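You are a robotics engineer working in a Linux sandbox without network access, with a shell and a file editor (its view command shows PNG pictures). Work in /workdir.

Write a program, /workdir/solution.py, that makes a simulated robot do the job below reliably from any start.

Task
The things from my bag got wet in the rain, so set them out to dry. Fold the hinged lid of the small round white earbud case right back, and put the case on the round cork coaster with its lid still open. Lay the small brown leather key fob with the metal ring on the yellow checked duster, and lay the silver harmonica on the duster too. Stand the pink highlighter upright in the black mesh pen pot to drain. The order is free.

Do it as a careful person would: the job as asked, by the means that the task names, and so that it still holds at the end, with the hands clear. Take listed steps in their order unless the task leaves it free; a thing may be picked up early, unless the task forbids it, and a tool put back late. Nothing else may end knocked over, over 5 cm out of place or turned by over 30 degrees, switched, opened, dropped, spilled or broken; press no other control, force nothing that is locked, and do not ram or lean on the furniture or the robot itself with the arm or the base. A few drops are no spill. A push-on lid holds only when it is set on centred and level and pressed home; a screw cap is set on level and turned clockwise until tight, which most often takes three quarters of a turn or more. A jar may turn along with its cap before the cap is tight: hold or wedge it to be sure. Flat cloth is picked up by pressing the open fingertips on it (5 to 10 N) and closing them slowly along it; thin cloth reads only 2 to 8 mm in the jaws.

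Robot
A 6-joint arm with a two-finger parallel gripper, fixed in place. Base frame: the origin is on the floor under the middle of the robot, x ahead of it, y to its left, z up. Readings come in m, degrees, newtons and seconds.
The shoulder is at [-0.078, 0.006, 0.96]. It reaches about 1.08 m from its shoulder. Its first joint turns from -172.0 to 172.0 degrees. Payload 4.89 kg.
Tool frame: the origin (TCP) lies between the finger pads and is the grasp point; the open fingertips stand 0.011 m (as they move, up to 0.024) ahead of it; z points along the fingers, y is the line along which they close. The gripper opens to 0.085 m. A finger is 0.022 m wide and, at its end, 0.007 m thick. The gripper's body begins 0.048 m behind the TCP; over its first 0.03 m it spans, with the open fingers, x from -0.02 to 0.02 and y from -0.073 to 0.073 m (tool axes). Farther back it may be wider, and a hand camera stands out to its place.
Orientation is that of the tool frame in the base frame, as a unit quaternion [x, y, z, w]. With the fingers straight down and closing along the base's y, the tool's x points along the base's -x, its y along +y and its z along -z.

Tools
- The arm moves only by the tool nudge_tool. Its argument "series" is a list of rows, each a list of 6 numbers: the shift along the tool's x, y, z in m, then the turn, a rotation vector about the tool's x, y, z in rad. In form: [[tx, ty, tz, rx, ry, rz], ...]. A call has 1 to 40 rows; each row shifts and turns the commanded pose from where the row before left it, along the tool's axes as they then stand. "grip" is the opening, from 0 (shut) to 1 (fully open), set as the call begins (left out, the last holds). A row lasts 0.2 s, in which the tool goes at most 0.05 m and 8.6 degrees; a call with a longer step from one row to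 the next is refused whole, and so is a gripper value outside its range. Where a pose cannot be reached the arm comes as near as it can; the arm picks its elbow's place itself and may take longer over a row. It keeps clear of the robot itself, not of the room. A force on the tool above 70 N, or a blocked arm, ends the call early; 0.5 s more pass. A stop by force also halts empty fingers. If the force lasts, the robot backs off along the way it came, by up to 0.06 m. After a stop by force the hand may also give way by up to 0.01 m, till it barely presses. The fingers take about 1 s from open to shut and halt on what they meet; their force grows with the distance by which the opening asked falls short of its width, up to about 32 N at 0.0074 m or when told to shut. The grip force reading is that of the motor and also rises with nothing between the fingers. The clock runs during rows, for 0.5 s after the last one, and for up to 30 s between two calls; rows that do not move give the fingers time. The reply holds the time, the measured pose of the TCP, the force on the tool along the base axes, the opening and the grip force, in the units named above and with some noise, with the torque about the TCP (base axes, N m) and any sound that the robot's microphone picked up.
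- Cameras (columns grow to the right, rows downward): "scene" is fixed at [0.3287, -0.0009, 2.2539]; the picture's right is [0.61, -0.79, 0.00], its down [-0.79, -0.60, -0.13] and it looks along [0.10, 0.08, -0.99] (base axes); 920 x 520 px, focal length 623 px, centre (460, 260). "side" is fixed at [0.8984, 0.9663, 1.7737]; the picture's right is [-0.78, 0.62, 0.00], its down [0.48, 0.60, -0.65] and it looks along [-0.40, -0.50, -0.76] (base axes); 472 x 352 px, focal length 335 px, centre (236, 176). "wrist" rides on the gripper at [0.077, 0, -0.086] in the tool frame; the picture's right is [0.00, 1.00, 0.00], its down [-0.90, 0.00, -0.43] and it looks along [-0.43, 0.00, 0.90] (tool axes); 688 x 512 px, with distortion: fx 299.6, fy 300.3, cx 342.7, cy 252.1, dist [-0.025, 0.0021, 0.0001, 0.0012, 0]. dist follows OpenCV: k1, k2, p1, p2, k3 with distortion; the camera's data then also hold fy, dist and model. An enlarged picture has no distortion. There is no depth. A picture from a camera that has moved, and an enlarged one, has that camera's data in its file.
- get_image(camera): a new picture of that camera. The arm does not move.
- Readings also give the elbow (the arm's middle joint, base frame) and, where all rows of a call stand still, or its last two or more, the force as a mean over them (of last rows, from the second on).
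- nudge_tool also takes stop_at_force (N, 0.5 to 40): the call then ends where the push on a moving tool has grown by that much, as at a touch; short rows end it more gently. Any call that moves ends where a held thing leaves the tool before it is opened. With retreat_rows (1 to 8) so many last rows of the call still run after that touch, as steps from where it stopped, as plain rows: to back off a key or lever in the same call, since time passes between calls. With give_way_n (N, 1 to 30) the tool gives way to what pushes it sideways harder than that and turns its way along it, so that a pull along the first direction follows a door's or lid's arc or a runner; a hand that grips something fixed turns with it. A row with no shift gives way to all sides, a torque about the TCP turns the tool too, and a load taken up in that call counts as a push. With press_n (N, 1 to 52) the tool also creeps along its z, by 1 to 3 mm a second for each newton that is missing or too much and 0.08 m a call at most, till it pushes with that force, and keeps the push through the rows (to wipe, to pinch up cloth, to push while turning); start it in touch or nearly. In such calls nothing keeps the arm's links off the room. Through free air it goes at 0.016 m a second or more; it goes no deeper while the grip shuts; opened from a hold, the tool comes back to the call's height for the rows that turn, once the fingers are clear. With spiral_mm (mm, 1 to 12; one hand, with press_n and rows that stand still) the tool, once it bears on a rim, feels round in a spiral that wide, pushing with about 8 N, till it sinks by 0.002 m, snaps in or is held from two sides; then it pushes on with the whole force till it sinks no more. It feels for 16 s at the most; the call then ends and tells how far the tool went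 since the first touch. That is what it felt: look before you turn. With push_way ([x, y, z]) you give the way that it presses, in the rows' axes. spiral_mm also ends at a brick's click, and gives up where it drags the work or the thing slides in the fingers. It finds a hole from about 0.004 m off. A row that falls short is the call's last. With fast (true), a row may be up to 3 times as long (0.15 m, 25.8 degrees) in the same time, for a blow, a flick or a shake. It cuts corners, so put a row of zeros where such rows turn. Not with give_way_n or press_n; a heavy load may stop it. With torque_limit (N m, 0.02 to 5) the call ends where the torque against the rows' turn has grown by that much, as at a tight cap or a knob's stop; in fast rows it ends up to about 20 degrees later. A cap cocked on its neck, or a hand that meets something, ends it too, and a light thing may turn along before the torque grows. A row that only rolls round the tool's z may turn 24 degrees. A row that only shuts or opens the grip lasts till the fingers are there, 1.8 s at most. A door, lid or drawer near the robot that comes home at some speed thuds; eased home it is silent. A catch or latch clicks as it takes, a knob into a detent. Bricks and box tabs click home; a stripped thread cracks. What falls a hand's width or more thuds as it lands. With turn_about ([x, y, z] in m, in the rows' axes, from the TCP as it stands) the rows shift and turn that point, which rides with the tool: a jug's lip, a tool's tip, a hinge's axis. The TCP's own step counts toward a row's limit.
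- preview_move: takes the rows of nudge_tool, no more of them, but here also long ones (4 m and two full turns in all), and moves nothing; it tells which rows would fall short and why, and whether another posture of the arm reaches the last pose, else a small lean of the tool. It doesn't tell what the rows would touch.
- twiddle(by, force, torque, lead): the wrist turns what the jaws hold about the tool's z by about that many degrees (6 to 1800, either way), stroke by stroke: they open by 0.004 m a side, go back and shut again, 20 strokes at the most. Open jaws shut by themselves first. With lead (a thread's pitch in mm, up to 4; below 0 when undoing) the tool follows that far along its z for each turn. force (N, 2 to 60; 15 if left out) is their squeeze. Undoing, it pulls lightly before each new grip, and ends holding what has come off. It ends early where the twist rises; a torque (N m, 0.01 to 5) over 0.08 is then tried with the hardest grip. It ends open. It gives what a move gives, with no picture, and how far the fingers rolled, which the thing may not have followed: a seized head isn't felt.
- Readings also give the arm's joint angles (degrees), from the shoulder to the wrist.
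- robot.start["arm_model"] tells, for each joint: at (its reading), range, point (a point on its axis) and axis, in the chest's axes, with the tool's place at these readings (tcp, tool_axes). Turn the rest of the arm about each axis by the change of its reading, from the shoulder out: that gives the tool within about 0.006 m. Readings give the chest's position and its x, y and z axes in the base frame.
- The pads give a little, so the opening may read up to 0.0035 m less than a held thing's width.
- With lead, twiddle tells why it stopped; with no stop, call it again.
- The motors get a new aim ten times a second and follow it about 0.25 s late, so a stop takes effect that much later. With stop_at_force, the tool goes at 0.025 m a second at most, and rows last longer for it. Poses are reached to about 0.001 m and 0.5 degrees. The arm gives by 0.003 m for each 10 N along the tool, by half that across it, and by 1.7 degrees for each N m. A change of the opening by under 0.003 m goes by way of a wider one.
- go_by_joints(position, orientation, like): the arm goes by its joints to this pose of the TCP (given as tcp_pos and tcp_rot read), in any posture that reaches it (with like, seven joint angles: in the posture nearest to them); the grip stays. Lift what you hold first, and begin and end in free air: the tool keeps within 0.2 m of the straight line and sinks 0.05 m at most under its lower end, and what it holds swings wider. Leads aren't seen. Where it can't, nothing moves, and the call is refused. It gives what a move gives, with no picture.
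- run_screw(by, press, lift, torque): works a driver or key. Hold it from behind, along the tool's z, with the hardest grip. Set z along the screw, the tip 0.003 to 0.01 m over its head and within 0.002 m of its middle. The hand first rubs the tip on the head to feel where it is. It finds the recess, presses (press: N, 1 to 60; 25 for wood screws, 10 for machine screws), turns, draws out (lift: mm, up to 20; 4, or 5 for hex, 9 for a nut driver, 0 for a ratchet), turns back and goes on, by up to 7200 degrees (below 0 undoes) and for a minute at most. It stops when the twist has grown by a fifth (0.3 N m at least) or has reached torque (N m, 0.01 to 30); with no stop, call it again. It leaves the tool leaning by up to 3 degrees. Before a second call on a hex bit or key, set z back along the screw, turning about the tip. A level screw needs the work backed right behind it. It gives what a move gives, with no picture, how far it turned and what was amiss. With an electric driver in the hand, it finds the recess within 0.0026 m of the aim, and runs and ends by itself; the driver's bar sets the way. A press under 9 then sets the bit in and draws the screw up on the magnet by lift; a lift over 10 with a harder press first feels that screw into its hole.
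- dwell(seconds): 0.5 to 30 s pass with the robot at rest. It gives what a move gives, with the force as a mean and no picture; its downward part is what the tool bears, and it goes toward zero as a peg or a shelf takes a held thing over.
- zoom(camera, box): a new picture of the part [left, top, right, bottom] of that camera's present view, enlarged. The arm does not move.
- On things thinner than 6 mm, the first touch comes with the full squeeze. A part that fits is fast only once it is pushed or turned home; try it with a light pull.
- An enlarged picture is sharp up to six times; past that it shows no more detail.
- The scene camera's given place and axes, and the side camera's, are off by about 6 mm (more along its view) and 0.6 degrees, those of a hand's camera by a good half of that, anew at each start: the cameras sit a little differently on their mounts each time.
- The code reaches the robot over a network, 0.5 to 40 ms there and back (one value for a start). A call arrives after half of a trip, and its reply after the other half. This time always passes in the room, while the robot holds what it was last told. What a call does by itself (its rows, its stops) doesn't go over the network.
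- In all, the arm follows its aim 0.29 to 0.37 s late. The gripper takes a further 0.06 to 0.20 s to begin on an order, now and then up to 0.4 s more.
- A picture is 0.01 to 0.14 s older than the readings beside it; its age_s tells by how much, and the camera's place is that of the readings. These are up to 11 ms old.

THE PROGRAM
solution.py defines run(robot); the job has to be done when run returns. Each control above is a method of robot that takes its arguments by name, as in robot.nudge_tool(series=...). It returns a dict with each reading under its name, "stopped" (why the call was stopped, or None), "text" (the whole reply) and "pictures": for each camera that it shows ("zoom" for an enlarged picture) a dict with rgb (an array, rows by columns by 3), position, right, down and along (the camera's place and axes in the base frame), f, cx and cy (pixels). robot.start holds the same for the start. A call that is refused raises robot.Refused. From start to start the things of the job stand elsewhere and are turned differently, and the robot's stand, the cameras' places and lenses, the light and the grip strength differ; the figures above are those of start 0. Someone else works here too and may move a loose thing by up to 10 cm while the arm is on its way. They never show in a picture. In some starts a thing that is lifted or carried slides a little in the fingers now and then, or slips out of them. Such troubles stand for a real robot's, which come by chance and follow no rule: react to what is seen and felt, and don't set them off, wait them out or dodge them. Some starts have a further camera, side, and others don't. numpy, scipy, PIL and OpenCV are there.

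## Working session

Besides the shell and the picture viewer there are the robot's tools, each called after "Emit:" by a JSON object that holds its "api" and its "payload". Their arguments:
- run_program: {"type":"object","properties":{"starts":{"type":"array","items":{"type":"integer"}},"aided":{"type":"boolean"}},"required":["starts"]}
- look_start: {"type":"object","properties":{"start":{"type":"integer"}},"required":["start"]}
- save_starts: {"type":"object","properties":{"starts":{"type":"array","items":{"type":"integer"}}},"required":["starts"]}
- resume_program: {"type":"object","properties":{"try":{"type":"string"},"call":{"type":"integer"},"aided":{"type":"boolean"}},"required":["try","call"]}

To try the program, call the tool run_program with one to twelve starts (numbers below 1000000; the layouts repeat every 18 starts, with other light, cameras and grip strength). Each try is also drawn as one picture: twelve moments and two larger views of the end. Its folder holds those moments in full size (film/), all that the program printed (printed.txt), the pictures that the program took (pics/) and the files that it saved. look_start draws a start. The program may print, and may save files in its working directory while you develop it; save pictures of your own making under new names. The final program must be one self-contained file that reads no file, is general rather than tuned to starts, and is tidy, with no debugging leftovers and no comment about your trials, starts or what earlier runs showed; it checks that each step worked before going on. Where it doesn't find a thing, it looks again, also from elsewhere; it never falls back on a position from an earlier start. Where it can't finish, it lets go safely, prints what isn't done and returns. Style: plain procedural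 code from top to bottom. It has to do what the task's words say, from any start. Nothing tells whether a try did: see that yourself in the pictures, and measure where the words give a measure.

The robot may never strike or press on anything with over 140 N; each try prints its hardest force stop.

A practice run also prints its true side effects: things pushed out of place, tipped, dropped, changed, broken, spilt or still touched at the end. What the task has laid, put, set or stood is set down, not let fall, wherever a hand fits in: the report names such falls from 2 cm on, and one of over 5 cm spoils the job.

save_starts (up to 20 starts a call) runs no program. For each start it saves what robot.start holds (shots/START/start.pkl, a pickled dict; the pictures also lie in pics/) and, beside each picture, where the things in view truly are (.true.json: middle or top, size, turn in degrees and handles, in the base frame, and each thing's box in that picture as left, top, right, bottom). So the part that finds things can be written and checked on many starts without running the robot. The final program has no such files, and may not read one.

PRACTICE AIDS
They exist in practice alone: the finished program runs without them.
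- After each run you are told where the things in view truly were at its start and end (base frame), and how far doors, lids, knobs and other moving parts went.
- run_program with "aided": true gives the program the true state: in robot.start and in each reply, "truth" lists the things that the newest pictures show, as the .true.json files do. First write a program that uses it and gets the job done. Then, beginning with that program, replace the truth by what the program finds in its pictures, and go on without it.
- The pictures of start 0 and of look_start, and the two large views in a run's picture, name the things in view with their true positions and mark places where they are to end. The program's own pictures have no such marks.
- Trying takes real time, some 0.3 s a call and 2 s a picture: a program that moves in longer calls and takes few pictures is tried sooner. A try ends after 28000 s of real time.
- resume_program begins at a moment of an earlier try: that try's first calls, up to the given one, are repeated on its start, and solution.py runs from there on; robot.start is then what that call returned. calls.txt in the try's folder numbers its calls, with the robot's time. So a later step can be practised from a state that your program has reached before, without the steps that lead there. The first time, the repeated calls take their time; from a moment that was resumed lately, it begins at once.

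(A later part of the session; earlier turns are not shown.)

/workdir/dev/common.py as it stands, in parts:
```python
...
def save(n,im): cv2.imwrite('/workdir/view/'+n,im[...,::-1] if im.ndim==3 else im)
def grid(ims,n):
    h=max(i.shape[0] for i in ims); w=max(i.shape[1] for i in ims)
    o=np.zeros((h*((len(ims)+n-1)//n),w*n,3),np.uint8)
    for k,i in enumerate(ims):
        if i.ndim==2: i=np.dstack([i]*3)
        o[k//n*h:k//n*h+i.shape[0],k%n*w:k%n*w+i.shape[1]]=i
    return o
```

View /workdir/view/o0.jpg

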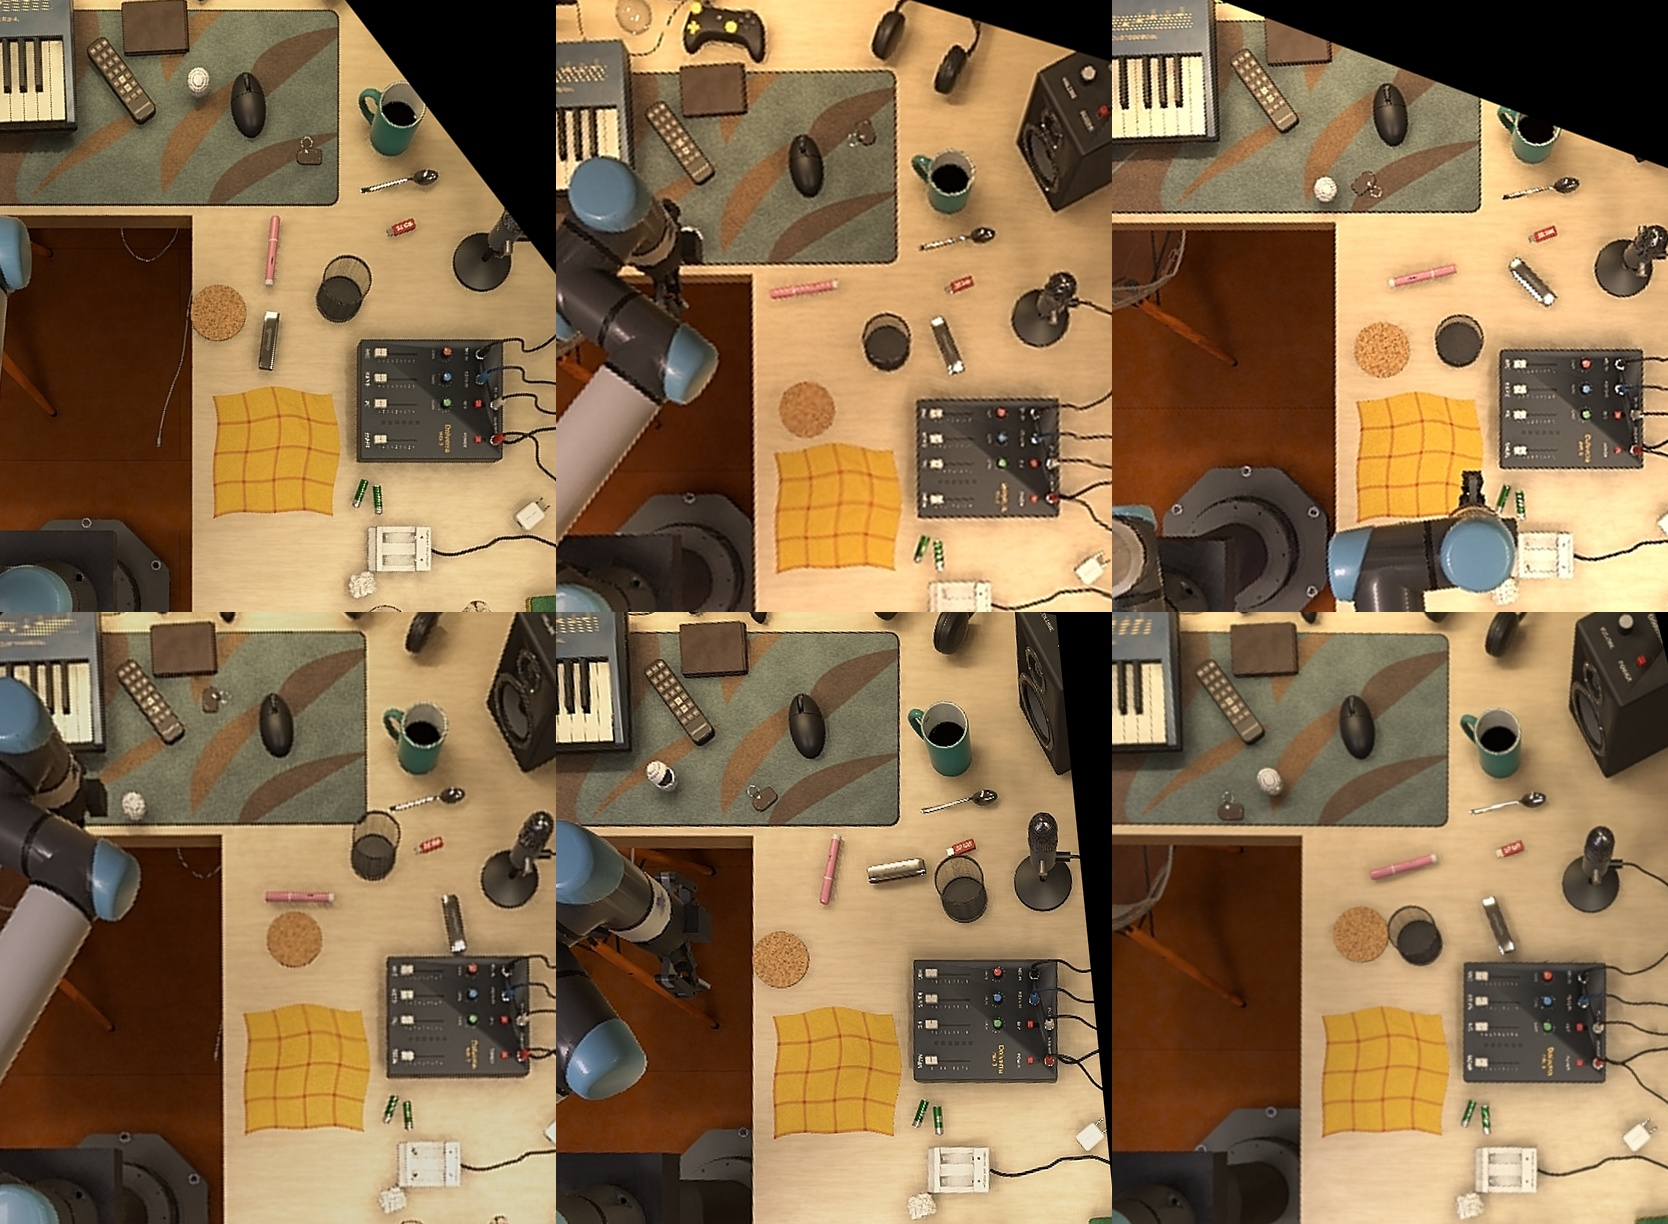

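View /workdir/view/o1.jpg

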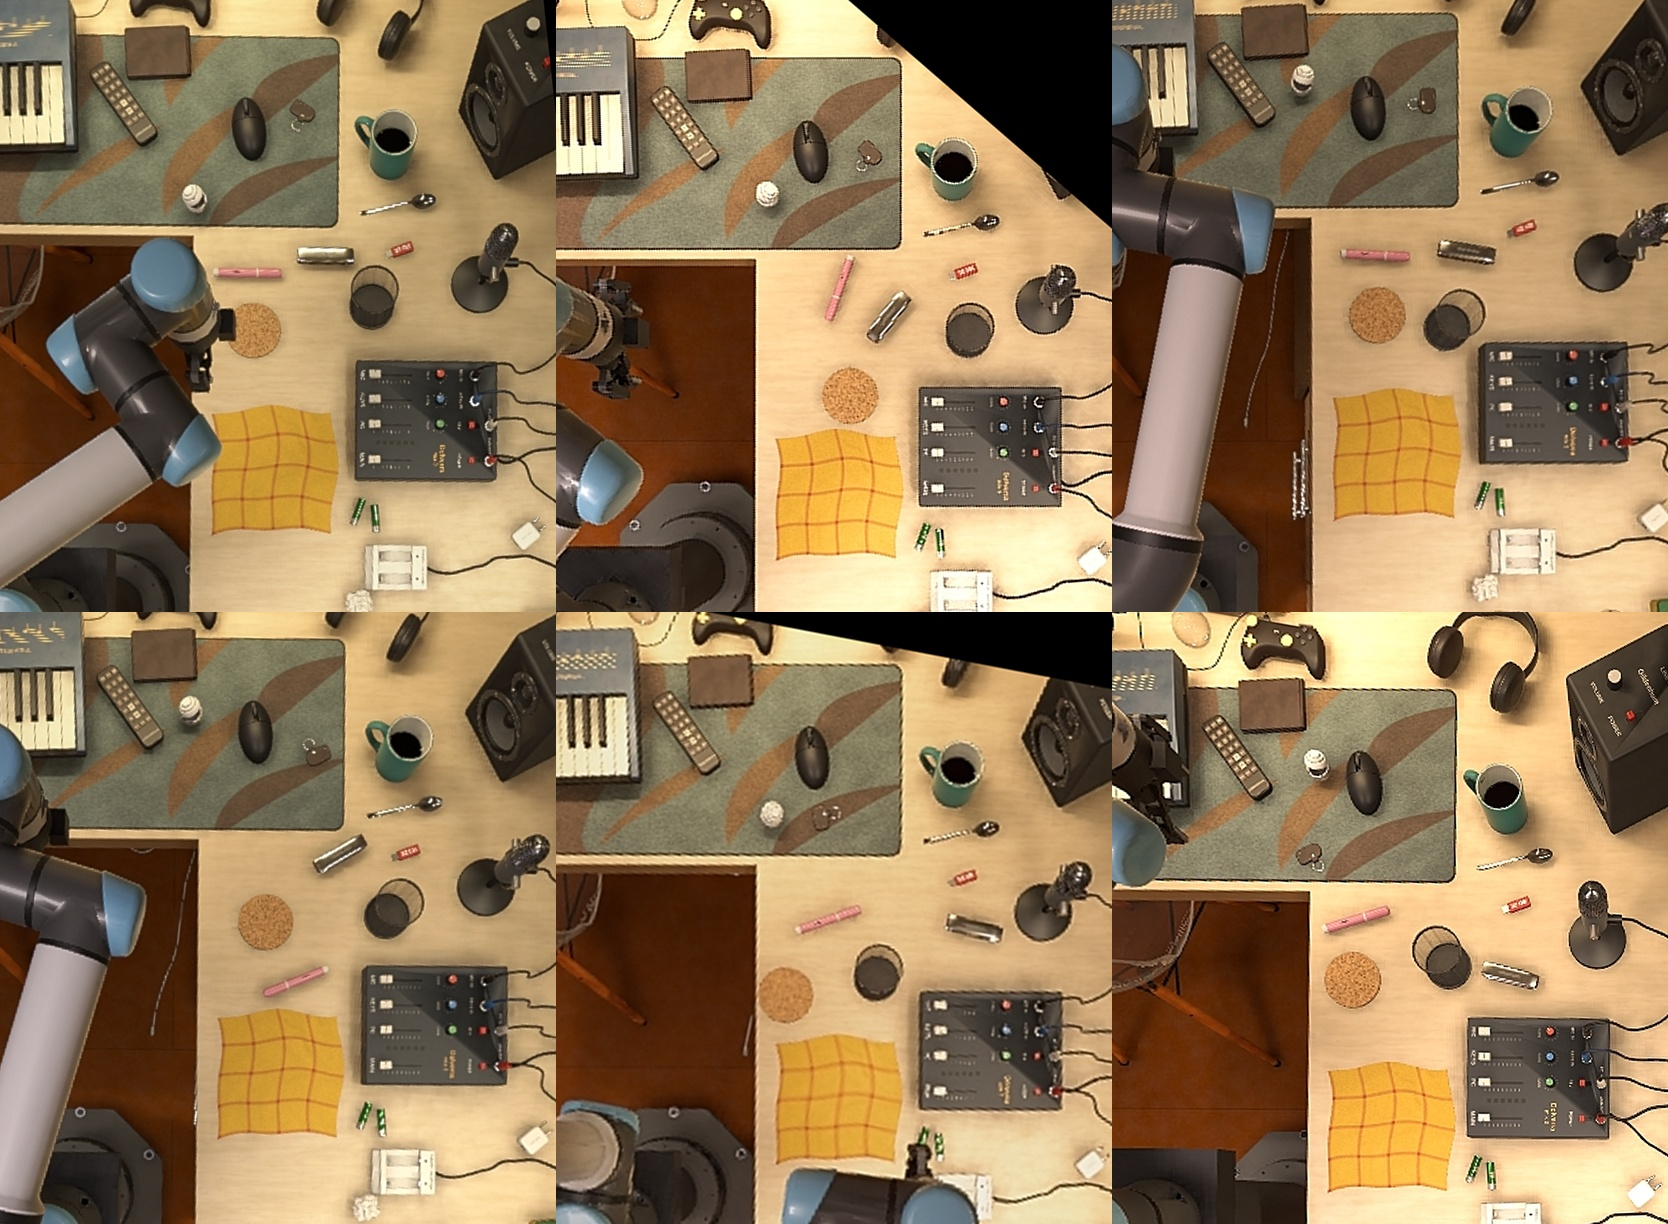

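View /workdir/view/o2.jpg

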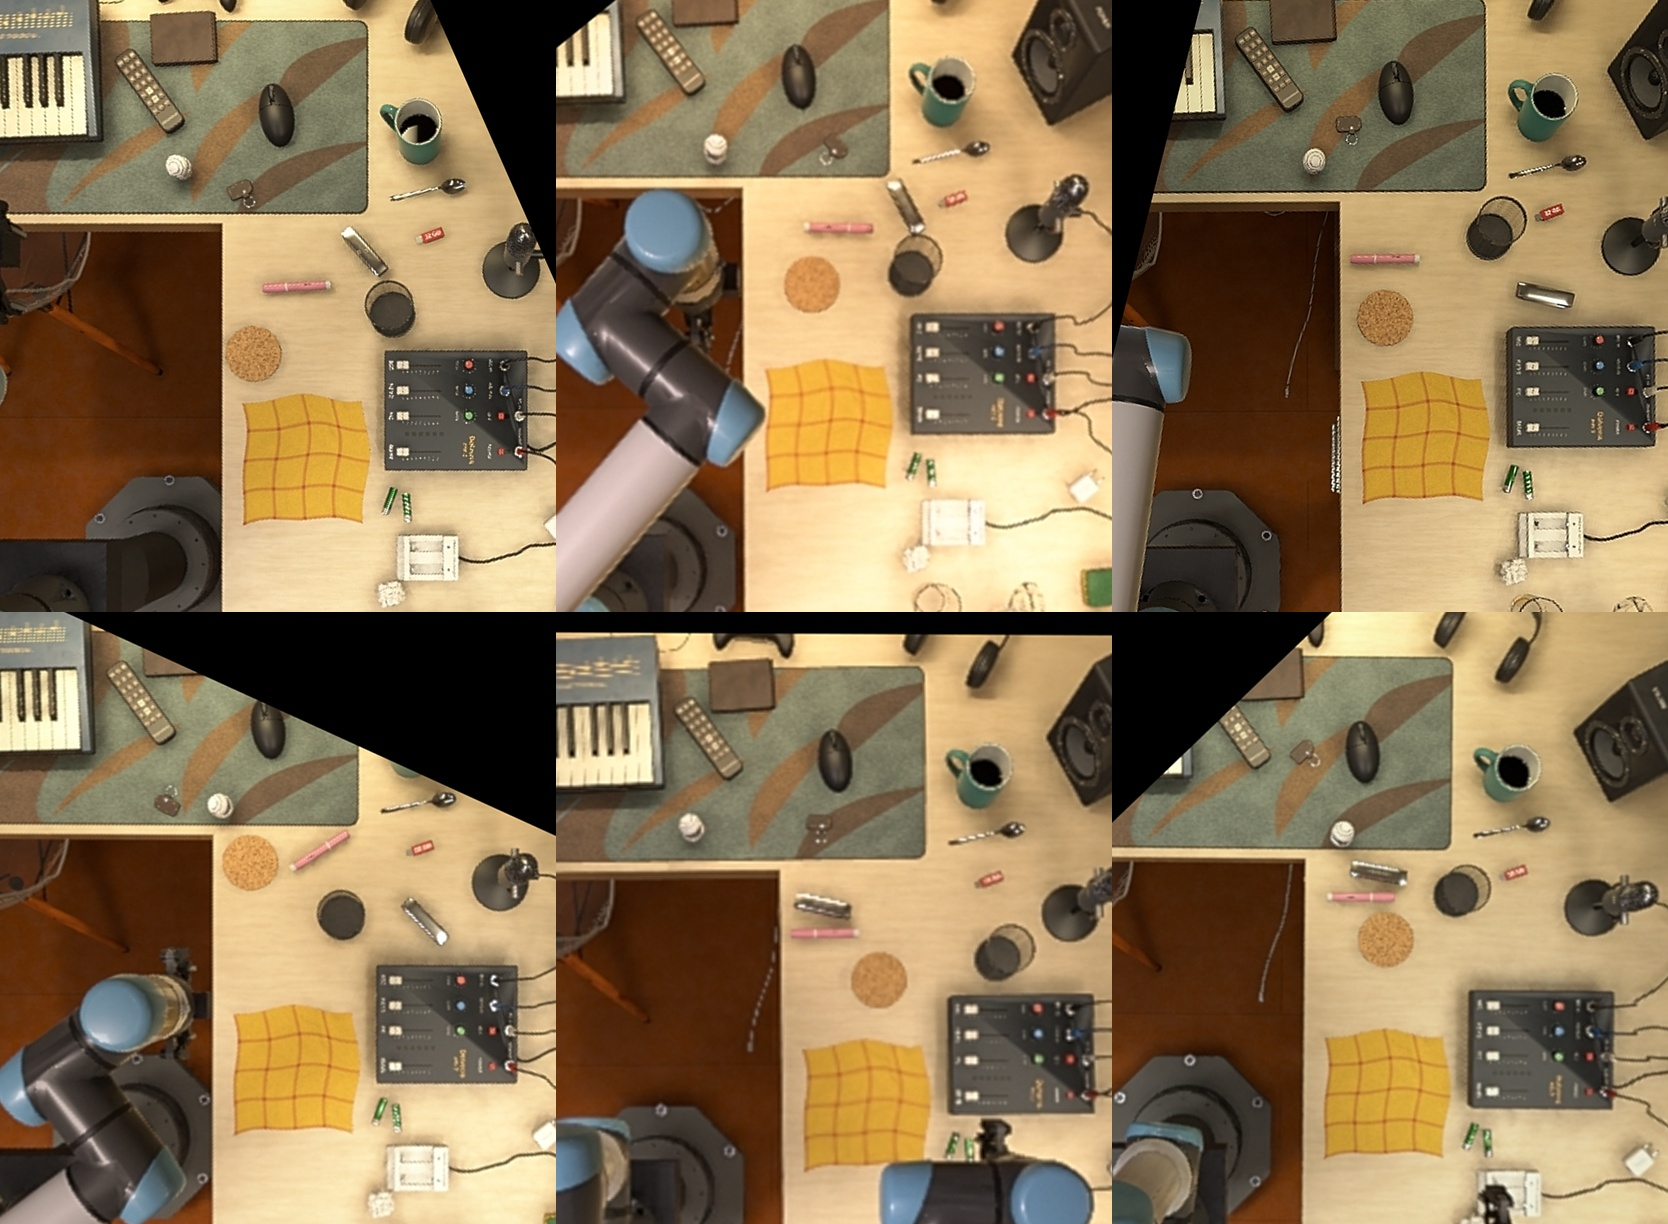

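```bash
cd /workdir; cat > dev/base.py <<'E'
import numpy as np, cv2, pickle, time
from scipy.spatial.transform import Rotation as Rot
S={}
def note(r):
    S['r']=r; S['p']=np.array(r['tcp_pos']); S['R']=Rot.from_quat(r['tcp_rot']).as_matrix()
    for t in r.get('truth') or []:
        if isinstance(t,dict): S.setdefault('T',{})[t['name']]=t
    if isinstance(r.get('truth'),dict):
        for t in r['truth']['things']: S.setdefault('T',{})[t['name']]=t
    return r
def down(yaw,tilt=0,side=0):
    # yaw: direction of the tool's x (camera side)
    c,s=np.cos(np.radians(yaw)),np.sin(np.radians(yaw))
    R=np.array([[c,s,0],[s,-c,0],[0,0,-1.]]).T
    return R@Rot.from_euler('y',tilt,degrees=True).as_matrix()@Rot.from_euler('x',side,degrees=True).as_matrix()
def rows_to(way,step=0.045,turn=8):
    p,R=S['p'],S['R']; rows=[]
    for q,Q in way:
        q=np.array(q,float); Q=R if Q is None else Q
        w=Rot.from_matrix(R.T@Q).as_rotvec()
        n=int(max(1,np.ceil(np.linalg.norm(q-p)/step),np.ceil(np.degrees(np.linalg.norm(w))/turn)))
        for k in range(n):
            Rk=R@Rot.from_rotvec(w*k/n).as_matrix()
            rows.append(list(Rk.T@(q-p)/n)+list(w/n))
        p,R=q,Q
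    return [[float(v) for v in r] for r in rows]
def go(robot,way,step=0.045,turn=8,still=0,quiet=False,**kw):
    rows=rows_to(way,step,turn)+[[0]*6]*still
    while rows:
        r=note(robot.nudge_tool(series=rows[:40],**kw)); rows=rows[40:]
        if r['stopped']: break
    Q=way[-1][1]
    if not quiet: print('t %.1f'%r['t'],'p',S['p'],'err',np.round((S['p']-way[-1][0])*1000,1),'' if Q is None else np.round(np.degrees(Rot.from_matrix(Q.T@S['R']).as_rotvec()),1),'F',r['wrist_force'],'w',r['width'],r['finger_force'],r['stopped'],list(r['pictures']))
    return r
E
cat dev/base.py - > solution.py <<'E'
def run(robot):
    note(robot.start); T=S['T']
    print(type(robot.start['truth']))
    c=np.array(T['earbud case']['centre']); y=T['earbud case']['yaw']
    r=go(robot,[(c+[0,0,0.25],down(200))])
    print(r['text']); print(list(r))
    r=go(robot,[(c+[0,0,0.07],down(200))])
    r=robot.get_image(camera='wrist'); print(r['text'],list(r))
    r=robot.zoom(camera='wrist',box=[244,180,444,330]); print(r['text'],{k:(v if k!='rgb' else v.shape) for k,v in r['pictures']['zoom'].items()})
    for yaw,tilt in [(y+180,-45),(y-90,-45),(y-45,-30),(y+90,-40)]:
        go(robot,[(c+[0,0,0.15],None),(c+[0,0,0.15],down(yaw))])
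        R=down(yaw,tilt)
        r=go(robot,[(c-R[:,2]*0.08+[0,0,0.01],R)]); print(r['joint angles'])
        robot.get_image(camera='wrist')
        robot.zoom(camera='wrist',box=[264,180,424,320])
    go(robot,[(c+[0,0,0.2],down(180))])
    for n in ['key fob','harmonica','highlighter','pen pot','coaster','duster']:
        c=np.array(T[n]['centre'])
        go(robot,[(c*[1,1,0]+[0,0,0.92],down(180))])
        robot.get_image(camera='wrist')
        robot.zoom(camera='wrist',box=[244,120,444,290])
    r=robot.zoom(camera='scene',box=[100,100,400,300]);print({k:(v if k!='rgb' else v.shape) for k,v in r['pictures']['zoom'].items()})
E
```

```text
(no output)
```

Emit:
{"api": "run_program", "payload": {"starts": [16], "aided": true}}

```text
start 16: the program ran to its end; ended at 33 s after 40 calls; force stops 0; side effects: none; picture: runs/002_start16/film.png
truly, at the start (base frame, m): earbud case lid middle [0.192, 0.719, 0.796], turned to 29.7 degrees (shut 0.0, open 105.0); earbud case middle [0.196, 0.714, 0.767], turned 40.0 degrees; coaster middle [0.525, 0.448, 0.753], turned 0.0 degrees; key fob middle [0.42, 0.72, 0.756], turned -4.0 degrees; duster middle [0.499, 0.225, 0.751], its own corners [[0.388, 0.105, 0.751], [0.603, 0.11, 0.753], [0.601, 0.329, 0.753], [0.386, 0.325, 0.752]], 100% lying open; harmonica middle [0.426, 0.579, 0.76], turned -13.0 degrees; highlighter middle [0.428, 0.532, 0.758], turned -180.0 degrees; pen pot middle [0.737, 0.484, 0.799], turned -176.0 degrees; main fader middle [0.678, 0.238, 0.802], slid to 0.0 (shut 0.0, open 0.06); computer fader middle [0.678, 0.3, 0.802], slid to 0.0 (shut 0.0, open 0.06); aa battery middle [0.652, 0.15, 0.757], turned 70.0 degrees; aa battery middle [0.683, 0.138, 0.757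], turned 95.0 degrees; right charger spring middle [0.695, 0.03, 0.771], slid to -0.0 (shut 0.0, open 0.004); battery charger middle [0.72, 0.05, 0.763], turned -90.0 degrees; crumpled paper middle [0.656, -0.013, 0.769], turned 0.0 degrees; keyboard fader middle [0.678, 0.344, 0.802], slid to 0.0 (shut 0.0, open 0.06)
truly, at the end (base frame, m): earbud case lid middle [0.192, 0.719, 0.796], turned to 29.7 degrees (shut 0.0, open 105.0); earbud case middle [0.196, 0.714, 0.767], turned 40.0 degrees; coaster middle [0.525, 0.448, 0.753], turned 0.0 degrees; key fob middle [0.42, 0.72, 0.756], turned -4.0 degrees; duster middle [0.499, 0.225, 0.751], its own corners [[0.388, 0.105, 0.751], [0.603, 0.11, 0.753], [0.601, 0.329, 0.753], [0.386, 0.325, 0.752]], 100% lying open; harmonica middle [0.426, 0.579, 0.76], turned -13.0 degrees; highlighter middle [0.428, 0.532, 0.758], turned -180.0 degrees; pen pot middle [0.737, 0.484, 0.799], turned -176.0 degrees; C6 piano key middle [0.118, 0.859, 0.805], turned to -0.0 degrees (shut 0.0, open 3.0); B5 piano key middle [0.098, 0.85, 0.805], turned to -0.0 degrees (shut 0.0, open 3.0); A5 piano key middle [0.072, 0.85, 0.805], turned to -0.0 degrees (shut 0.0, open 3.0); desk mat middle [0.263, 0.841, 0.751], turned 0.0 degrees; A sharp 5 piano key middle [0.086, 0.878, 0.809], turned to -0.0 degrees (shut 0.0, open 3.0); G5 piano key middle [0.047, 0.849, 0.805], turned to -0.0 degrees (shut 0.0, open 3.0); remote control middle [0.224, 0.882, 0.761], turned 36.0 degrees; G sharp 5 piano key middle [0.059, 0.877, 0.809], turned to -0.0 degrees (shut 0.0, open 3.0)
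truly, parts that move: earbud case lid turns from 0 (shut) to 105 (open) degrees: 29.7 at the start, 29.7 to 29.7 on the way, 29.7 at the end; main fader slides from 0 (shut) to 60 (open) mm: 0 at the start, 0 to 0 on the way, 0 at the end; computer fader slides from 0 (shut) to 60 (open) mm: 0 at the start, 0 to 0 on the way, 0 at the end; right charger spring slides from 0 (shut) to 4 (open) mm: -0 at the start, -0 to -0 on the way, -0 at the end; keyboard fader slides from 0 (shut) to 60 (open) mm: 0 at the start, 0 to 0 on the way, 0 at the end; C6 piano key turns from 0 (shut) to 3 (open) degrees: -0 at the start, -0 to -0 on the way, -0 at the end; B5 piano key turns from 0 (shut) to 3 (open) degrees: -0 at the start, -0 to -0 on the way, -0 at the end; A5 piano key turns from 0 (shut) to 3 (open) degrees: -0 at the start, -0 to -0 on the way, -0 at the end
 'text', 'taken', 'truth', 'pictures']
3.39 times; it has an f, cx and cy of its own {'position': array([0.1243, 0.6871, 0.9246]), 'right': array([-0.3471,  0.9378,  0.0062]), 'down': array([0.8465, 0.3105, 0.4325]), 'along': array([ 0.4037,  0.1554, -0.9016]), 'f': 1014.5, 'cx': 340.0, 'cy': 244.8, 'age_s': 0.029, 'rgb': (510, 688, 3)}
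t 9.3 p [0.1944 0.7138 0.9164] err [-1.6 -0.2 -0.6] [-0.   0.1  0.2] F [-0.4, -0.4, -0.6] w 0.0853 0.0 None []
t 11.2 p [0.1531 0.6769 0.8354] err [ 0.4 -0.7  1.8] [ 0.2  0.2 -0.2] F [0.7, -0.6, -0.1] w 0.0853 0.0 None []
[80.2, 40.2, 0.0, 109.3, 186.6, 117.2, 30.8]
t 15.2 p [0.1959 0.7136 0.9168] err [-0.1 -0.4 -0.2] [ 0.2 -0.1 -0.3] F [0.9, 0.1, 0.6] w 0.0853 0.0 None []
t 17.2 p [0.2314 0.6707 0.8329] err [-1.   0.  -0.7] [0.2 0.  0.1] F [-0.5, -0.8, -0.5] w 0.0853 0.0 None []
[49.8, 37.2, 0.0, 105.5, 152.5, 46.0, -76.1]
t 20.3 p [0.1967 0.7143 0.9171] err [0.7 0.3 0.1] [ 0.1 -0.2  0. ] F [0.2, 0.9, -0.7] w 0.0853 0.0 None []
t 21.9 p [0.2364 0.7102 0.8471] err [ 0.6 -0.3  0.8] [-0.1  0.2  0.4] F [-0.1, -0.2, -0.2] w 0.0853 0.2 None []
[56.9, 45.2, 0.0, 71.5, 101.6, 64.0, -121.3]
t 24.9 p [0.1938 0.715  0.9163] err [-2.2  1.  -0.7] [17.9 -8.1 70.4] F [-0.7, 0.3, -0.4] w 0.0853 0.2 None []
t 25.8 p [0.1928 0.7161 0.9152] err [ 29.9 -37.3  76.9] [40.7 26.4 60.4] F [-0.2, 1.3, -1.1] w 0.0853 0.0 None []
[65.4, 43.2, 0.0, 61.3, 89.7, 79.7, -175.3]
t 26.8 p [0.1916 0.7159 0.9152] err [ -4.4   1.9 -51.8] [ 21.9  -0.  119.5] F [0.3, 0.4, 0.1] w 0.0853 0.1 None []
t 27.7 p [0.1917 0.7159 0.9152] err [-228.3   -4.1   -4.8] [ 21.9  -0.  119.5] F [0.1, -0.1, -0.5] w 0.0853 0.2 None []
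t 28.7 p [0.1916 0.7159 0.9152] err [-234.4  136.9   -4.8] [ 21.3  -0.6 119.1] F [0.7, 0.4, -0.2] w 0.0853 0.1 None []
t 29.6 p [0.1928 0.7159 0.9152] err [-235.2  183.9   -4.8] [ 21.3  -0.6 119.1] F [0.4, 0.8, -0.3] w 0.0853 0.0 None []
t 30.6 p [0.1935 0.715  0.9154] err [-543.5  231.    -4.6] [ 21.   -1.4 119.2] F [0.3, -1.1, -0.2] w 0.0853 0.1 None []
t 31.6 p [0.1947 0.7141 0.9155] err [-330.3  266.1   -4.5] [ 21.   -1.4 119.2] F [0.1, -0.1, -0.7] w 0.0853 0.0 None []
t 32.6 p [0.1945 0.7121 0.9163] err [-304.5  487.1   -3.7] [ 20.4  -1.5 119.3] F [0.4, 0.8, -0.5] w 0.0853 0.0 None []
{'position': array([0.3874, 0.2265, 2.1645]), 'right': array([-1.    ,  0.0053,  0.    ]), 'down': array([ 0.0053,  0.9905, -0.1371]), 'along': array([-7.000e-04, -1.371e-01, -9.906e-01]), 'f': 849.0, 'cx': 1006.0, 'cy': 416.0, 'age_s': 0.097, 'rgb': (520, 920, 3)}
```

```bash
cd /workdir; ls runs/002_start16 runs/002_start16/pics; head -c 2500 runs/002_start16/printed.txt; head -5 runs/002_start16/calls.txt | cut -c1-300; cd dev; python3 -c "
from common import *
fs=sorted(glob.glob('../runs/002_start16/pics/*.png'))
fs=[f for f in fs if '000_' not in f][:8]
save('a.jpg',grid([cv2.resize(cv2.imread(f)[...,::-1],None,fx=.7,fy=.7,interpolation=cv2.INTER_AREA) for f in fs],4))"
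```

```text
runs/002_start16:
calls.txt
film
film.png
pics
printed.txt
solution.py

runs/002_start16/pics:
000_scene.json
000_scene.png
000_side.json
000_side.png
000_wrist.json
000_wrist.png
004_wrist.json
004_wrist.png
005_zoom.json
005_zoom.png
009_wrist.json
009_wrist.png
010_zoom.json
010_zoom.png
014_wrist.json
014_wrist.png
015_zoom.json
015_zoom.png
018_wrist.json
018_wrist.png
019_zoom.json
019_zoom.png
023_wrist.json
023_wrist.png
024_zoom.json
024_zoom.png
027_wrist.json
027_wrist.png
028_zoom.json
028_zoom.png
030_wrist.json
030_wrist.png
031_zoom.json
031_zoom.png
033_wrist.json
033_wrist.png
034_zoom.json
034_zoom.png
037_wrist.json
037_wrist.png
038_zoom.json
038_zoom.png
040_wrist.json
040_wrist.png
041_zoom.json
041_zoom.png
043_wrist.json
043_wrist.png
044_zoom.json
044_zoom.png
045_zoom.json
045_zoom.png
<class 'list'>
t 5.1 p [0.1975 0.7142 1.0147] err [ 1.5  0.2 -2.3] [0.3 0.1 0.1] F [0.1, 0.3, 0.2] w 0.0853 0.1 None []
t: 5.1
tcp_pos: [0.1975, 0.7142, 1.0147]
tcp_rot: [-0.173, 0.985, -0.003, 0.0]
wrist_force: [0.1, 0.3, 0.2]
torque: [0.01, 0.02, 0.03]
width: 0.0853
finger_force: 0.1
joint angles: [68.5, 32.5, 0.0, 66.5, 98.8, 90.2, 48.7]
elbow: [0.1353, 0.2179, 1.3167]
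joints allow a turn about the tool's z of: [120.0, -220.0]
chest position: [0.0001, -0.0001, 0.96]
chest axes: [[1.0, 0.0, 0.0], [0.0, 1.0, 0.0], [0.0, 0.0, 1.0]]
['stopped', 'text', 't', 'tcp_pos', 'tcp_rot', 'wrist_force', 'torque', 'width', 'finger_force', 'joint angles', 'elbow', "joints allow a turn about the tool's z of", 'chest position', 'chest axes', 'truth', 'pictures']
t 7.5 p [0.1964 0.715  0.8387] err [0.4 1.  1.7] [-0.5 -0.1 -0.4] F [0.5, 0.2, 0.1] w 0.0853 0.0 None []
taken ['stopped', 'text', 'taken', 'truth', 'pictures']
3.39 times; it has an f, cx and cy of its own {'position': array([0.1243, 0.6871, 0.9246]), 'right': array([-0.3471,  0.9378,  0.0062]), 'down': array([0.8465, 0.3105, 0.4325]), 'along': array([ 0.4037,  0.1554, -0.9016]), 'f': 1014.5, 'cx': 340.0, 'cy': 244.8, 'age_s': 0.029, 'rgb': (510, 688, 3)}
t 9.3 p [0.1944 0.7138 0.9164] err [-1.6 -0.2 -0.6] [-0.   0.1  0.2] F [-0.4, -0.4, -0.6] w 0.0853 0.0 None []
t 11.2 p [0.1531 0.6769 0.8354] err [ 0.4 -0.7  1.8] [ 0.2  0.2 -0.2] F [0.7, -0.6, -0.1] w 0.0853 0.0 None []
[80.2, 40.2, 0.0, 109.3, 186.6, 117.2, 30.8]
t 15.2 p [0.1959 0.7136 0.9168] err [-0.1 -0.4 -0.2] [ 0.2 -0.1 -0.3] F [0.9, 0.1, 0.6] w 0.0853 0.0 None []
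t 17.2 p [0.2314 0.6707 0.8329] err [-1.   0.  -0.7] [0.2 0.  0.1] F [-0.5, -0.8, -0.5] w 0.0853 0.0 None []
[49.8, 37.2, 0.0, 105.5, 152.5, 46.0, -76.1]
t 20.3 p [0.1967 0.7143 0.9171] err [0.7 0.3 0.1] [ 0.1 -0.2  0. ] F [0.2, 0.9, -0.7] w 0.0853 0.0 None []
t 21.9 p [0.2364 0.7102 0.8471] err [ 0.6 -0.3  0.8] [-0.1  0.2  0.4] F [-0.1, -0.2, -0.2] w 0.0853 0.2 None []
[56.9, 45.2, 0.0, 71.5, 101.6, 64.0, -121.3]
t 24.9 p [0.1938 0.715  0.9163] err [-2.2  1.  -0.7] [17.9 -8.1 70.4] F [-0.7, 0.3, -0.4] w 0.0853 0.2 None []
t 25.8 p [0.1928 0.7161 0.9152] err [ 29.9 -37.3  76.9] [40.7 26.4 60.4] F [-0.2, 1.3, -1.1] w 0.0853 0.0 None []
[65.4, 43.2, 0.0, 61.3, 89.7, 79.7, -175.3]
t 26.8 p [0.1916 0.7159 0.9152] err [ -4.4   1.9 -51.8] [ 21.9  -0.  119.5] F [0.3, 0.4, 0.1] w 0.0853 0.1 None []
t 27.7 p [0.1917 0.7159 0.9152] err [-228.3   -4.1   -4.8] [ 21.9  -0.  119.5] F [0.1, -0.1, -0.5] w 0.1 5.1 s nudge_tool
2 7.5 s nudge_tool
3 7.5 s get_image
4 7.6 s zoom
5 9.3 s nudge_tool
```

View /workdir/view/a.jpg

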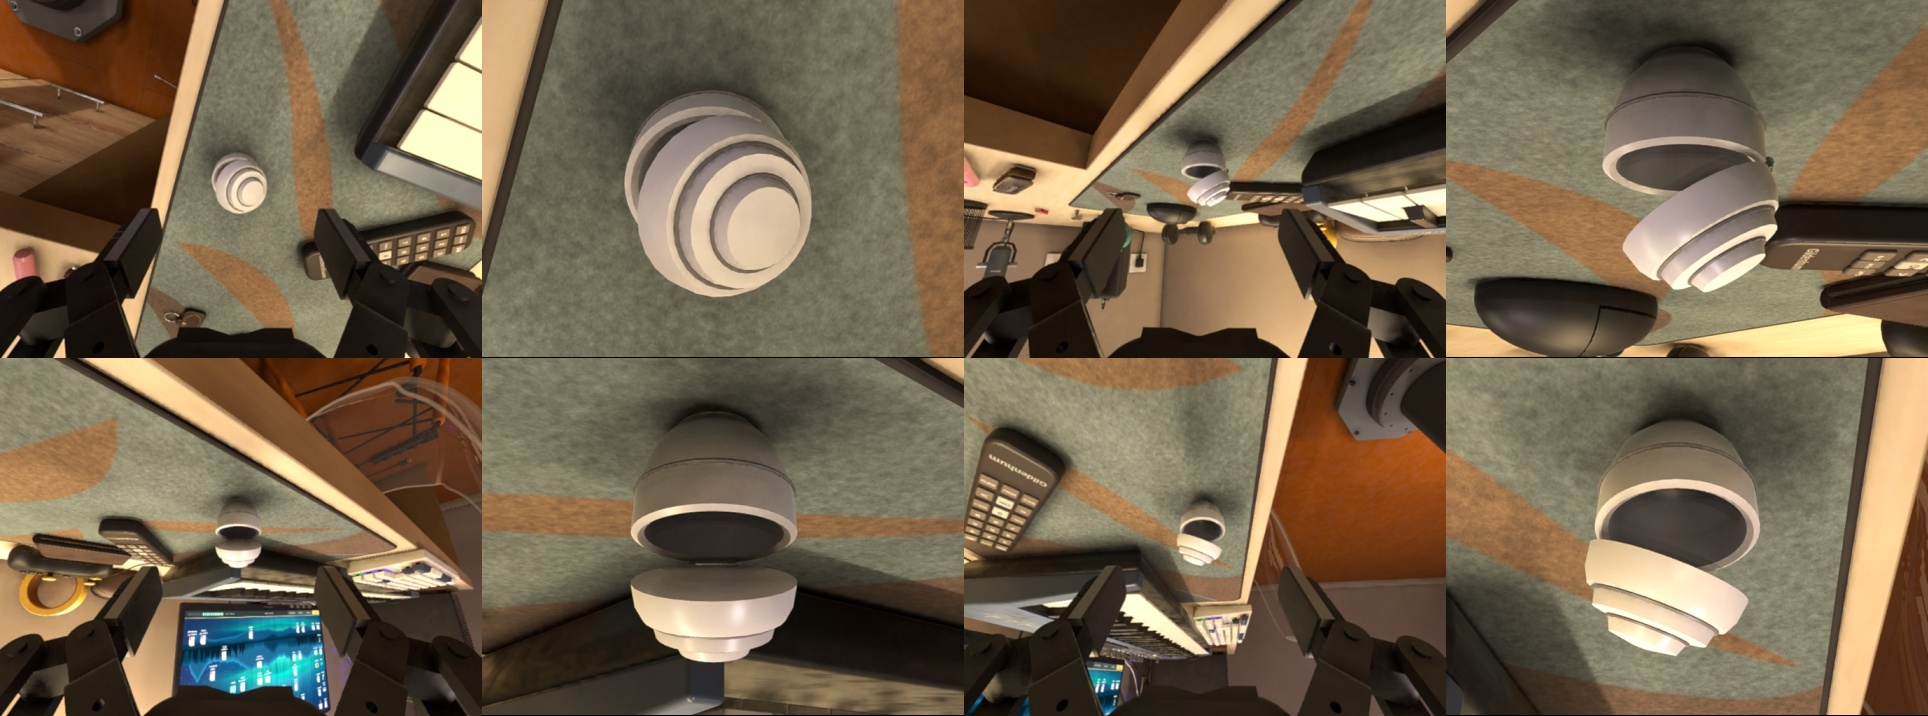

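```bash
cd /workdir; cat >> dev/base.py <<'E'
def fk(q):
    m=S['arm']; R=np.eye(3); t=np.zeros(3); ax=[]; pt=[]
    for a,p,d in zip(m['axis'],m['point'],np.radians(np.array(q)-m['at'])):
        a=np.array(a); p=np.array(p)
        ax.append(R@a); pt.append(R@p+t)
        Q=cv2.Rodrigues(a*d)[0]
        t=t+R@(p-Q@p); R=R@Q
    return R@m['tcp']+t+S['chest'],R@np.array(m['tool_axes']).T,np.array(ax),np.array(pt)+S['chest']
def ik(p,R):
    az=np.degrees(np.arctan2(p[1],p[0]))
    q=np.array([az-8,30,0,85,115,90,(az+360-np.degrees(np.arctan2(R[1,0],R[0,0])))%360-180.])
    for _ in range(40):
        a,A,ax,pt=fk(q)
        e=np.r_[p-a,0.3*Rot.from_matrix(R@A.T).as_rotvec()]
        if np.linalg.norm(e)<5e-4:
            q[6]=(q[6]+180)%360-180
            return q
        J=np.c_[np.cross(ax,a-pt),0.3*ax].T
        d=np.degrees(J.T@np.linalg.solve(J@J.T+1e-4*np.eye(6),e))
        q+=d*min(1,20/abs(d).max())
def ok(p,R):
    q=ik(p,R)
    return q is not None and q[3]>20 and abs(q[6])<168 and 20<q[5]<160
def travel(robot,p,R,z=0.95,**kw):
    p=np.array(p,float)
    a=S['p'].copy(); a[2]=max(a[2],z); b=p.copy(); b[2]=max(b[2],z)
    q0=np.array(S['r']['joint angles']); q1=ik(p,R)
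    n=int(max(1,abs(q1-q0)[6]/24,np.linalg.norm(a-b)/0.13))+1
    way=[(a,None)]+[(a+(b-a)*k/n,fk(q0+(q1-q0)*k/n)[1]) for k in range(1,n)]+[(b,R),(p,R)]
    return go(robot,way,**kw)
def init(robot):
    note(robot.start); S['arm']=robot.start['arm_model']; S['chest']=np.array(robot.start['chest position'])
def tip(w): return np.sqrt(.0575**2-(w/2-.0055)**2)-.033
def truth(robot,*names,cam='wrist'):
    r=robot.get_image(camera=cam)
    for t in r['truth']: S['T'][t['name']]=t
    for n in names:
        t=S['T'][n]; print('   ',n,t['centre'],t.get('yaw'),t.get('tilt'),t.get('now'),'' if t in r['truth'] else 'OLD')
    return r
E
cat dev/base.py - > solution.py <<'E'
def run(robot):
    init(robot); T=S['T']
    L=T['earbud case lid']; piv=np.array(L['pivot']); ax=np.array(L['axis']); ax/=np.linalg.norm(ax)
    up=np.array([0,0,1.]); u=np.cross(up,ax); yaw=np.degrees(np.arctan2(u[1],u[0]))
    def turn(d): return Rot.from_rotvec(ax*np.radians(d)).as_matrix()
    g=piv+turn(29.7)@(u*0.019+up*0.004)
    for y,t0 in [(yaw,-25),(yaw+180,-50)]:
        R=turn(t0)@down(y); p=g-R[:,2]*(tip(.038)-.007)
        if all(ok(piv+turn(d)@(p-piv),turn(d)@R) for d in (0,40,78)): break
    print(y,t0)
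    travel(robot,p-R[:,2]*0.05,R,grip=0.7)
    for k in range(2): r=note(robot.dwell(seconds=0.5)); print(S['p']-(p-R[:,2]*0.05))
    go(robot,[(p-R[:,2]*0.05,R)])
    go(robot,[(p-R[:,2]*0.05,R)])
    truth(robot,'earbud case','earbud case lid')
    go(robot,[(p,R)],step=0.01,still=1)
    go(robot,[(p,R)],grip=0.5)
    truth(robot,'earbud case','earbud case lid')
    go(robot,[(p,R)],grip=0.034/0.085,still=3)
    truth(robot,'earbud case','earbud case lid')
    for d0 in (0,26,52):
        r=go(robot,[(piv+turn(d)@(p-piv),turn(d)@R) for d in np.linspace(d0,d0+26,8)[1:]],still=2); print(r['torque'])
        truth(robot,'earbud case','earbud case lid')
    go(robot,[(S['p'],None)],grip=0.7,still=3)
    truth(robot,'earbud case','earbud case lid')
    go(robot,[(S['p']-S['R'][:,2]*0.05,None)],step=0.02)
    c=np.array(T['earbud case']['centre'])
    go(robot,[(c+[0,0,0.09],down(y))],step=0.02)
    truth(robot,'earbud case','earbud case lid')
    robot.zoom(camera='wrist',box=[244,160,444,310])
    p=np.array([c[0],c[1],0.753+0.008+tip(.038)])
    go(robot,[(p,down(y))],step=0.015)
    r=go(robot,[(p,down(y))],grip=0,still=3); print(r['text'])
    truth(robot,'earbud case','earbud case lid')
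    k=np.array(T['coaster']['centre']); q=np.array([k[0],k[1],p[2]+0.003])
    travel(robot,q+[0,0,0.02],down(200),z=0.87,step=0.03)
    truth(robot,'earbud case','earbud case lid')
    r=go(robot,[(q-[0,0,0.004],down(200))],step=0.002,stop_at_force=3); print(r['text'])
    go(robot,[(S['p'],None)],grip=0.7,still=3)
    go(robot,[(q+[0,0,0.08],down(200))],step=0.02)
    truth(robot,'earbud case','earbud case lid')
    robot.zoom(camera='wrist',box=[244,160,444,310])
    for n in ['key fob','harmonica','highlighter','pen pot']:
        c=np.array(T[n]['centre'])
        travel(robot,c*[1,1,0]+[0,0,0.92],down(180),z=.92,grip=1)
        robot.get_image(camera='wrist')
        robot.zoom(camera='wrist',box=[244,130,444,280])
E
```

```text
(no output)
```

Emit:
{"api": "run_program", "payload": {"starts": [16], "aided": true}}

```text
start 16: the program ran to its end; ended at 52 s after 45 calls; force stops 0; side effects: none; picture: runs/003_start16/film.png
truly, at the start (base frame, m): earbud case lid middle [0.192, 0.719, 0.796], turned to 29.7 degrees (shut 0.0, open 105.0); earbud case middle [0.196, 0.714, 0.767], turned 40.0 degrees; coaster middle [0.525, 0.448, 0.753], turned 0.0 degrees; key fob middle [0.42, 0.72, 0.756], turned -4.0 degrees; duster middle [0.499, 0.225, 0.751], its own corners [[0.388, 0.105, 0.751], [0.603, 0.11, 0.753], [0.601, 0.329, 0.753], [0.386, 0.325, 0.752]], 100% lying open; harmonica middle [0.426, 0.579, 0.76], turned -13.0 degrees; highlighter middle [0.428, 0.532, 0.758], turned -180.0 degrees; pen pot middle [0.737, 0.484, 0.799], turned -176.0 degrees; main fader middle [0.678, 0.238, 0.802], slid to 0.0 (shut 0.0, open 0.06); computer fader middle [0.678, 0.3, 0.802], slid to 0.0 (shut 0.0, open 0.06); aa battery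 middle [0.652, 0.15, 0.757], turned 70.0 degrees; aa battery middle [0.683, 0.138, 0.757], turned 95.0 degrees; right charger spring middle [0.695, 0.03, 0.771], slid to -0.0 (shut 0.0, open 0.004); battery charger middle [0.72, 0.05, 0.763], turned -90.0 degrees; crumpled paper middle [0.656, -0.013, 0.769], turned 0.0 degrees; keyboard fader middle [0.678, 0.344, 0.802], slid to 0.0 (shut 0.0, open 0.06)
truly, at the end (base frame, m): earbud case lid middle [0.497, 0.438, 0.8], turned to 103.8 degrees (shut 0.0, open 105.0); earbud case middle [0.526, 0.448, 0.77], turned 109.0 degrees; coaster middle [0.525, 0.448, 0.753], turned 0.0 degrees; key fob middle [0.42, 0.72, 0.756], turned -4.0 degrees; duster middle [0.499, 0.225, 0.751], its own corners [[0.388, 0.105, 0.751], [0.603, 0.11, 0.753], [0.601, 0.329, 0.753], [0.386, 0.325, 0.752]], 100% lying open; harmonica middle [0.426, 0.579, 0.76], turned -13.0 degrees; highlighter middle [0.428, 0.532, 0.758], turned -180.0 degrees; pen pot middle [0.737, 0.484, 0.799], turned -176.0 degrees; microphone gain knob middle [0.792, 0.388, 0.803], turned to -135.0 degrees (shut -135.0, open 135.0); microphone fader middle [0.678, 0.388, 0.802], slid to 0.0 (shut 0.0, open 0.06); microphone middle [0.87, 0.565, 0.865], turned -90.0 degrees; microphone plug middle [0.855, 0.388, 0.803], turned -90.0 degrees; keyboard gain knob middle [0.792, 0.344, 0.803], turned to -135.0 degrees (shut -135.0, open 135.0); keyboard fader middle [0.678, 0.344, 0.802], slid to 0.0 (shut 0.0, open 0.06); memory stick middle [0.724, 0.625, 0.754], turned 20.0 degrees; computer gain knob middle [0.792, 0.3, 0.803], turned to -135.0 degrees (shut -135.0, open 135.0)
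truly, parts that move: earbud case lid turns from 0 (shut) to 105 (open) degrees: 29.7 at the start, 28.9 to 103.8 on the way, 103.8 at the end; main fader slides from 0 (shut) to 60 (open) mm: 0 at the start, 0 to 0 on the way, 0 at the end; computer fader slides from 0 (shut) to 60 (open) mm: 0 at the start, 0 to 0 on the way, 0 at the end; right charger spring slides from 0 (shut) to 4 (open) mm: -0 at the start, -0 to -0 on the way, -0 at the end; keyboard fader slides from 0 (shut) to 60 (open) mm: 0 at the start, 0 to 0 on the way, 0 at the end; C6 piano key turns from 0 (shut) to 3 (open) degrees: -0 at the start, -0 to -0 on the way, -0 at the end; B5 piano key turns from 0 (shut) to 3 (open) degrees: -0 at the start, -0 to -0 on the way, -0 at the end; A5 piano key turns from 0 (shut) to 3 (open) degrees: -0 at the start, -0 to -0 on the way, -0 at the end
, 0.0, -0.5] w 0.0597 0.0 None []
t 30.3 p [0.1949 0.7163 0.7838] err [-0.1  1.3 -0.1] [-0.3  0.2 -0.3] F [0.0, -0.7, -0.2] w 0.0375 32.0 None []
t: 30.3
tcp_pos: [0.1949, 0.7163, 0.7838]
tcp_rot: [0.416, 0.909, 0.003, -0.001]
wrist_force: [0.0, -0.7, -0.2]
mean force: [0.09, -0.13, 0.15]
torque: [0.01, 0.01, 0.0]
width: 0.0375
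finger_force: 32.0
joint angles: [68.7, 45.1, 0.0, 81.7, 127.1, 89.9, 117.9]
elbow: [0.1638, 0.2846, 1.2597]
joints allow a turn about the tool's z of: [50.0, -290.0]
chest position: [0.0001, -0.0001, 0.96]
chest axes: [[1.0, 0.0, 0.0], [0.0, 1.0, 0.0], [0.0, 0.0, 1.0]]
    earbud case [0.195, 0.716, 0.767] 40.0 0 None 
    earbud case lid [0.176, 0.739, 0.797] None None 103.6 
t 35.3 p [0.5236 0.4456 0.8082] err [-1.4 -2.4  1.3] [0.5 0.1 0.3] F [0.0, -0.2, -1.2] w 0.0375 31.9 None []
    earbud case [0.524, 0.445, 0.791] 109.0 0 None 
    earbud case lid [0.495, 0.436, 0.821] None None 103.7 
t 38.6 p [0.5257 0.4481 0.7866] err [0.7 0.1 3.7] [-0.1 -0.  -0.1] F [1.1, 1.7, 0.9] w 0.0375 32.0 stopped in row 13: the force on the tool changed by as much as was asked; the commanded pose now lies on the row's line, as far along as the tool got []
t: 38.6
tcp_pos: [0.5257, 0.4481, 0.7866]
tcp_rot: [-0.175, 0.985, 0.001, 0.0]
wrist_force: [1.1, 1.7, 0.9]
torque: [0.0, 0.0, 0.01]
width: 0.0375
finger_force: 32.0
joint angles: [31.9, 36.3, 0.0, 98.0, 134.3, 89.9, 11.7]
elbow: [0.2674, 0.138, 1.3006]
joints allow a turn about the tool's z of: [160.0, -180.0]
chest position: [0.0001, -0.0001, 0.96]
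chest axes: [[1.0, 0.0, 0.0], [0.0, 1.0, 0.0], [0.0, 0.0, 1.0]]
stopped in row 13: the force on the tool changed by as much as was asked; the commanded pose now lies on the row's line, as far along as the tool got
t 40.5 p [0.5257 0.4481 0.7867] err [0.  0.  0.1]  F [-0.2, -0.3, -0.5] w 0.0599 0.0 None []
t 42.2 p [0.5249 0.4469 0.8664] err [-0.1 -1.1 -0.5] [-0.1 -0.  -0.1] F [0.2, -0.3, 0.0] w 0.0599 0.0 None []
    earbud case [0.526, 0.448, 0.77] 109.0 0 None 
    earbud case lid [0.497, 0.438, 0.8] None None 103.8 
t 45.4 p [0.4227 0.7217 0.9217] err [2.7 1.7 1.7] [ 0.1 -0.2  0.1] F [0.2, -0.3, -0.3] w 0.0852 0.1 None []
t 47.4 p [0.4253 0.5799 0.9165] err [-0.7  0.9 -3.5] [-0.1  0.2  0.1] F [0.0, 0.1, -0.5] w 0.0852 0.1 None []
t 49.0 p [0.4264 0.5312 0.9211] err [-1.6 -0.8  1.1] [-0.1 -0.3  0.1] F [0.3, -0.7, 0.2] w 0.0852 0.0 None []
t 51.9 p [0.7368 0.4841 0.9163] err [-0.2  0.1 -3.7] [ 0.1  0.5 -0.1] F [-0.1, -0.8, 0.3] w 0.0852 0.1 None []
```

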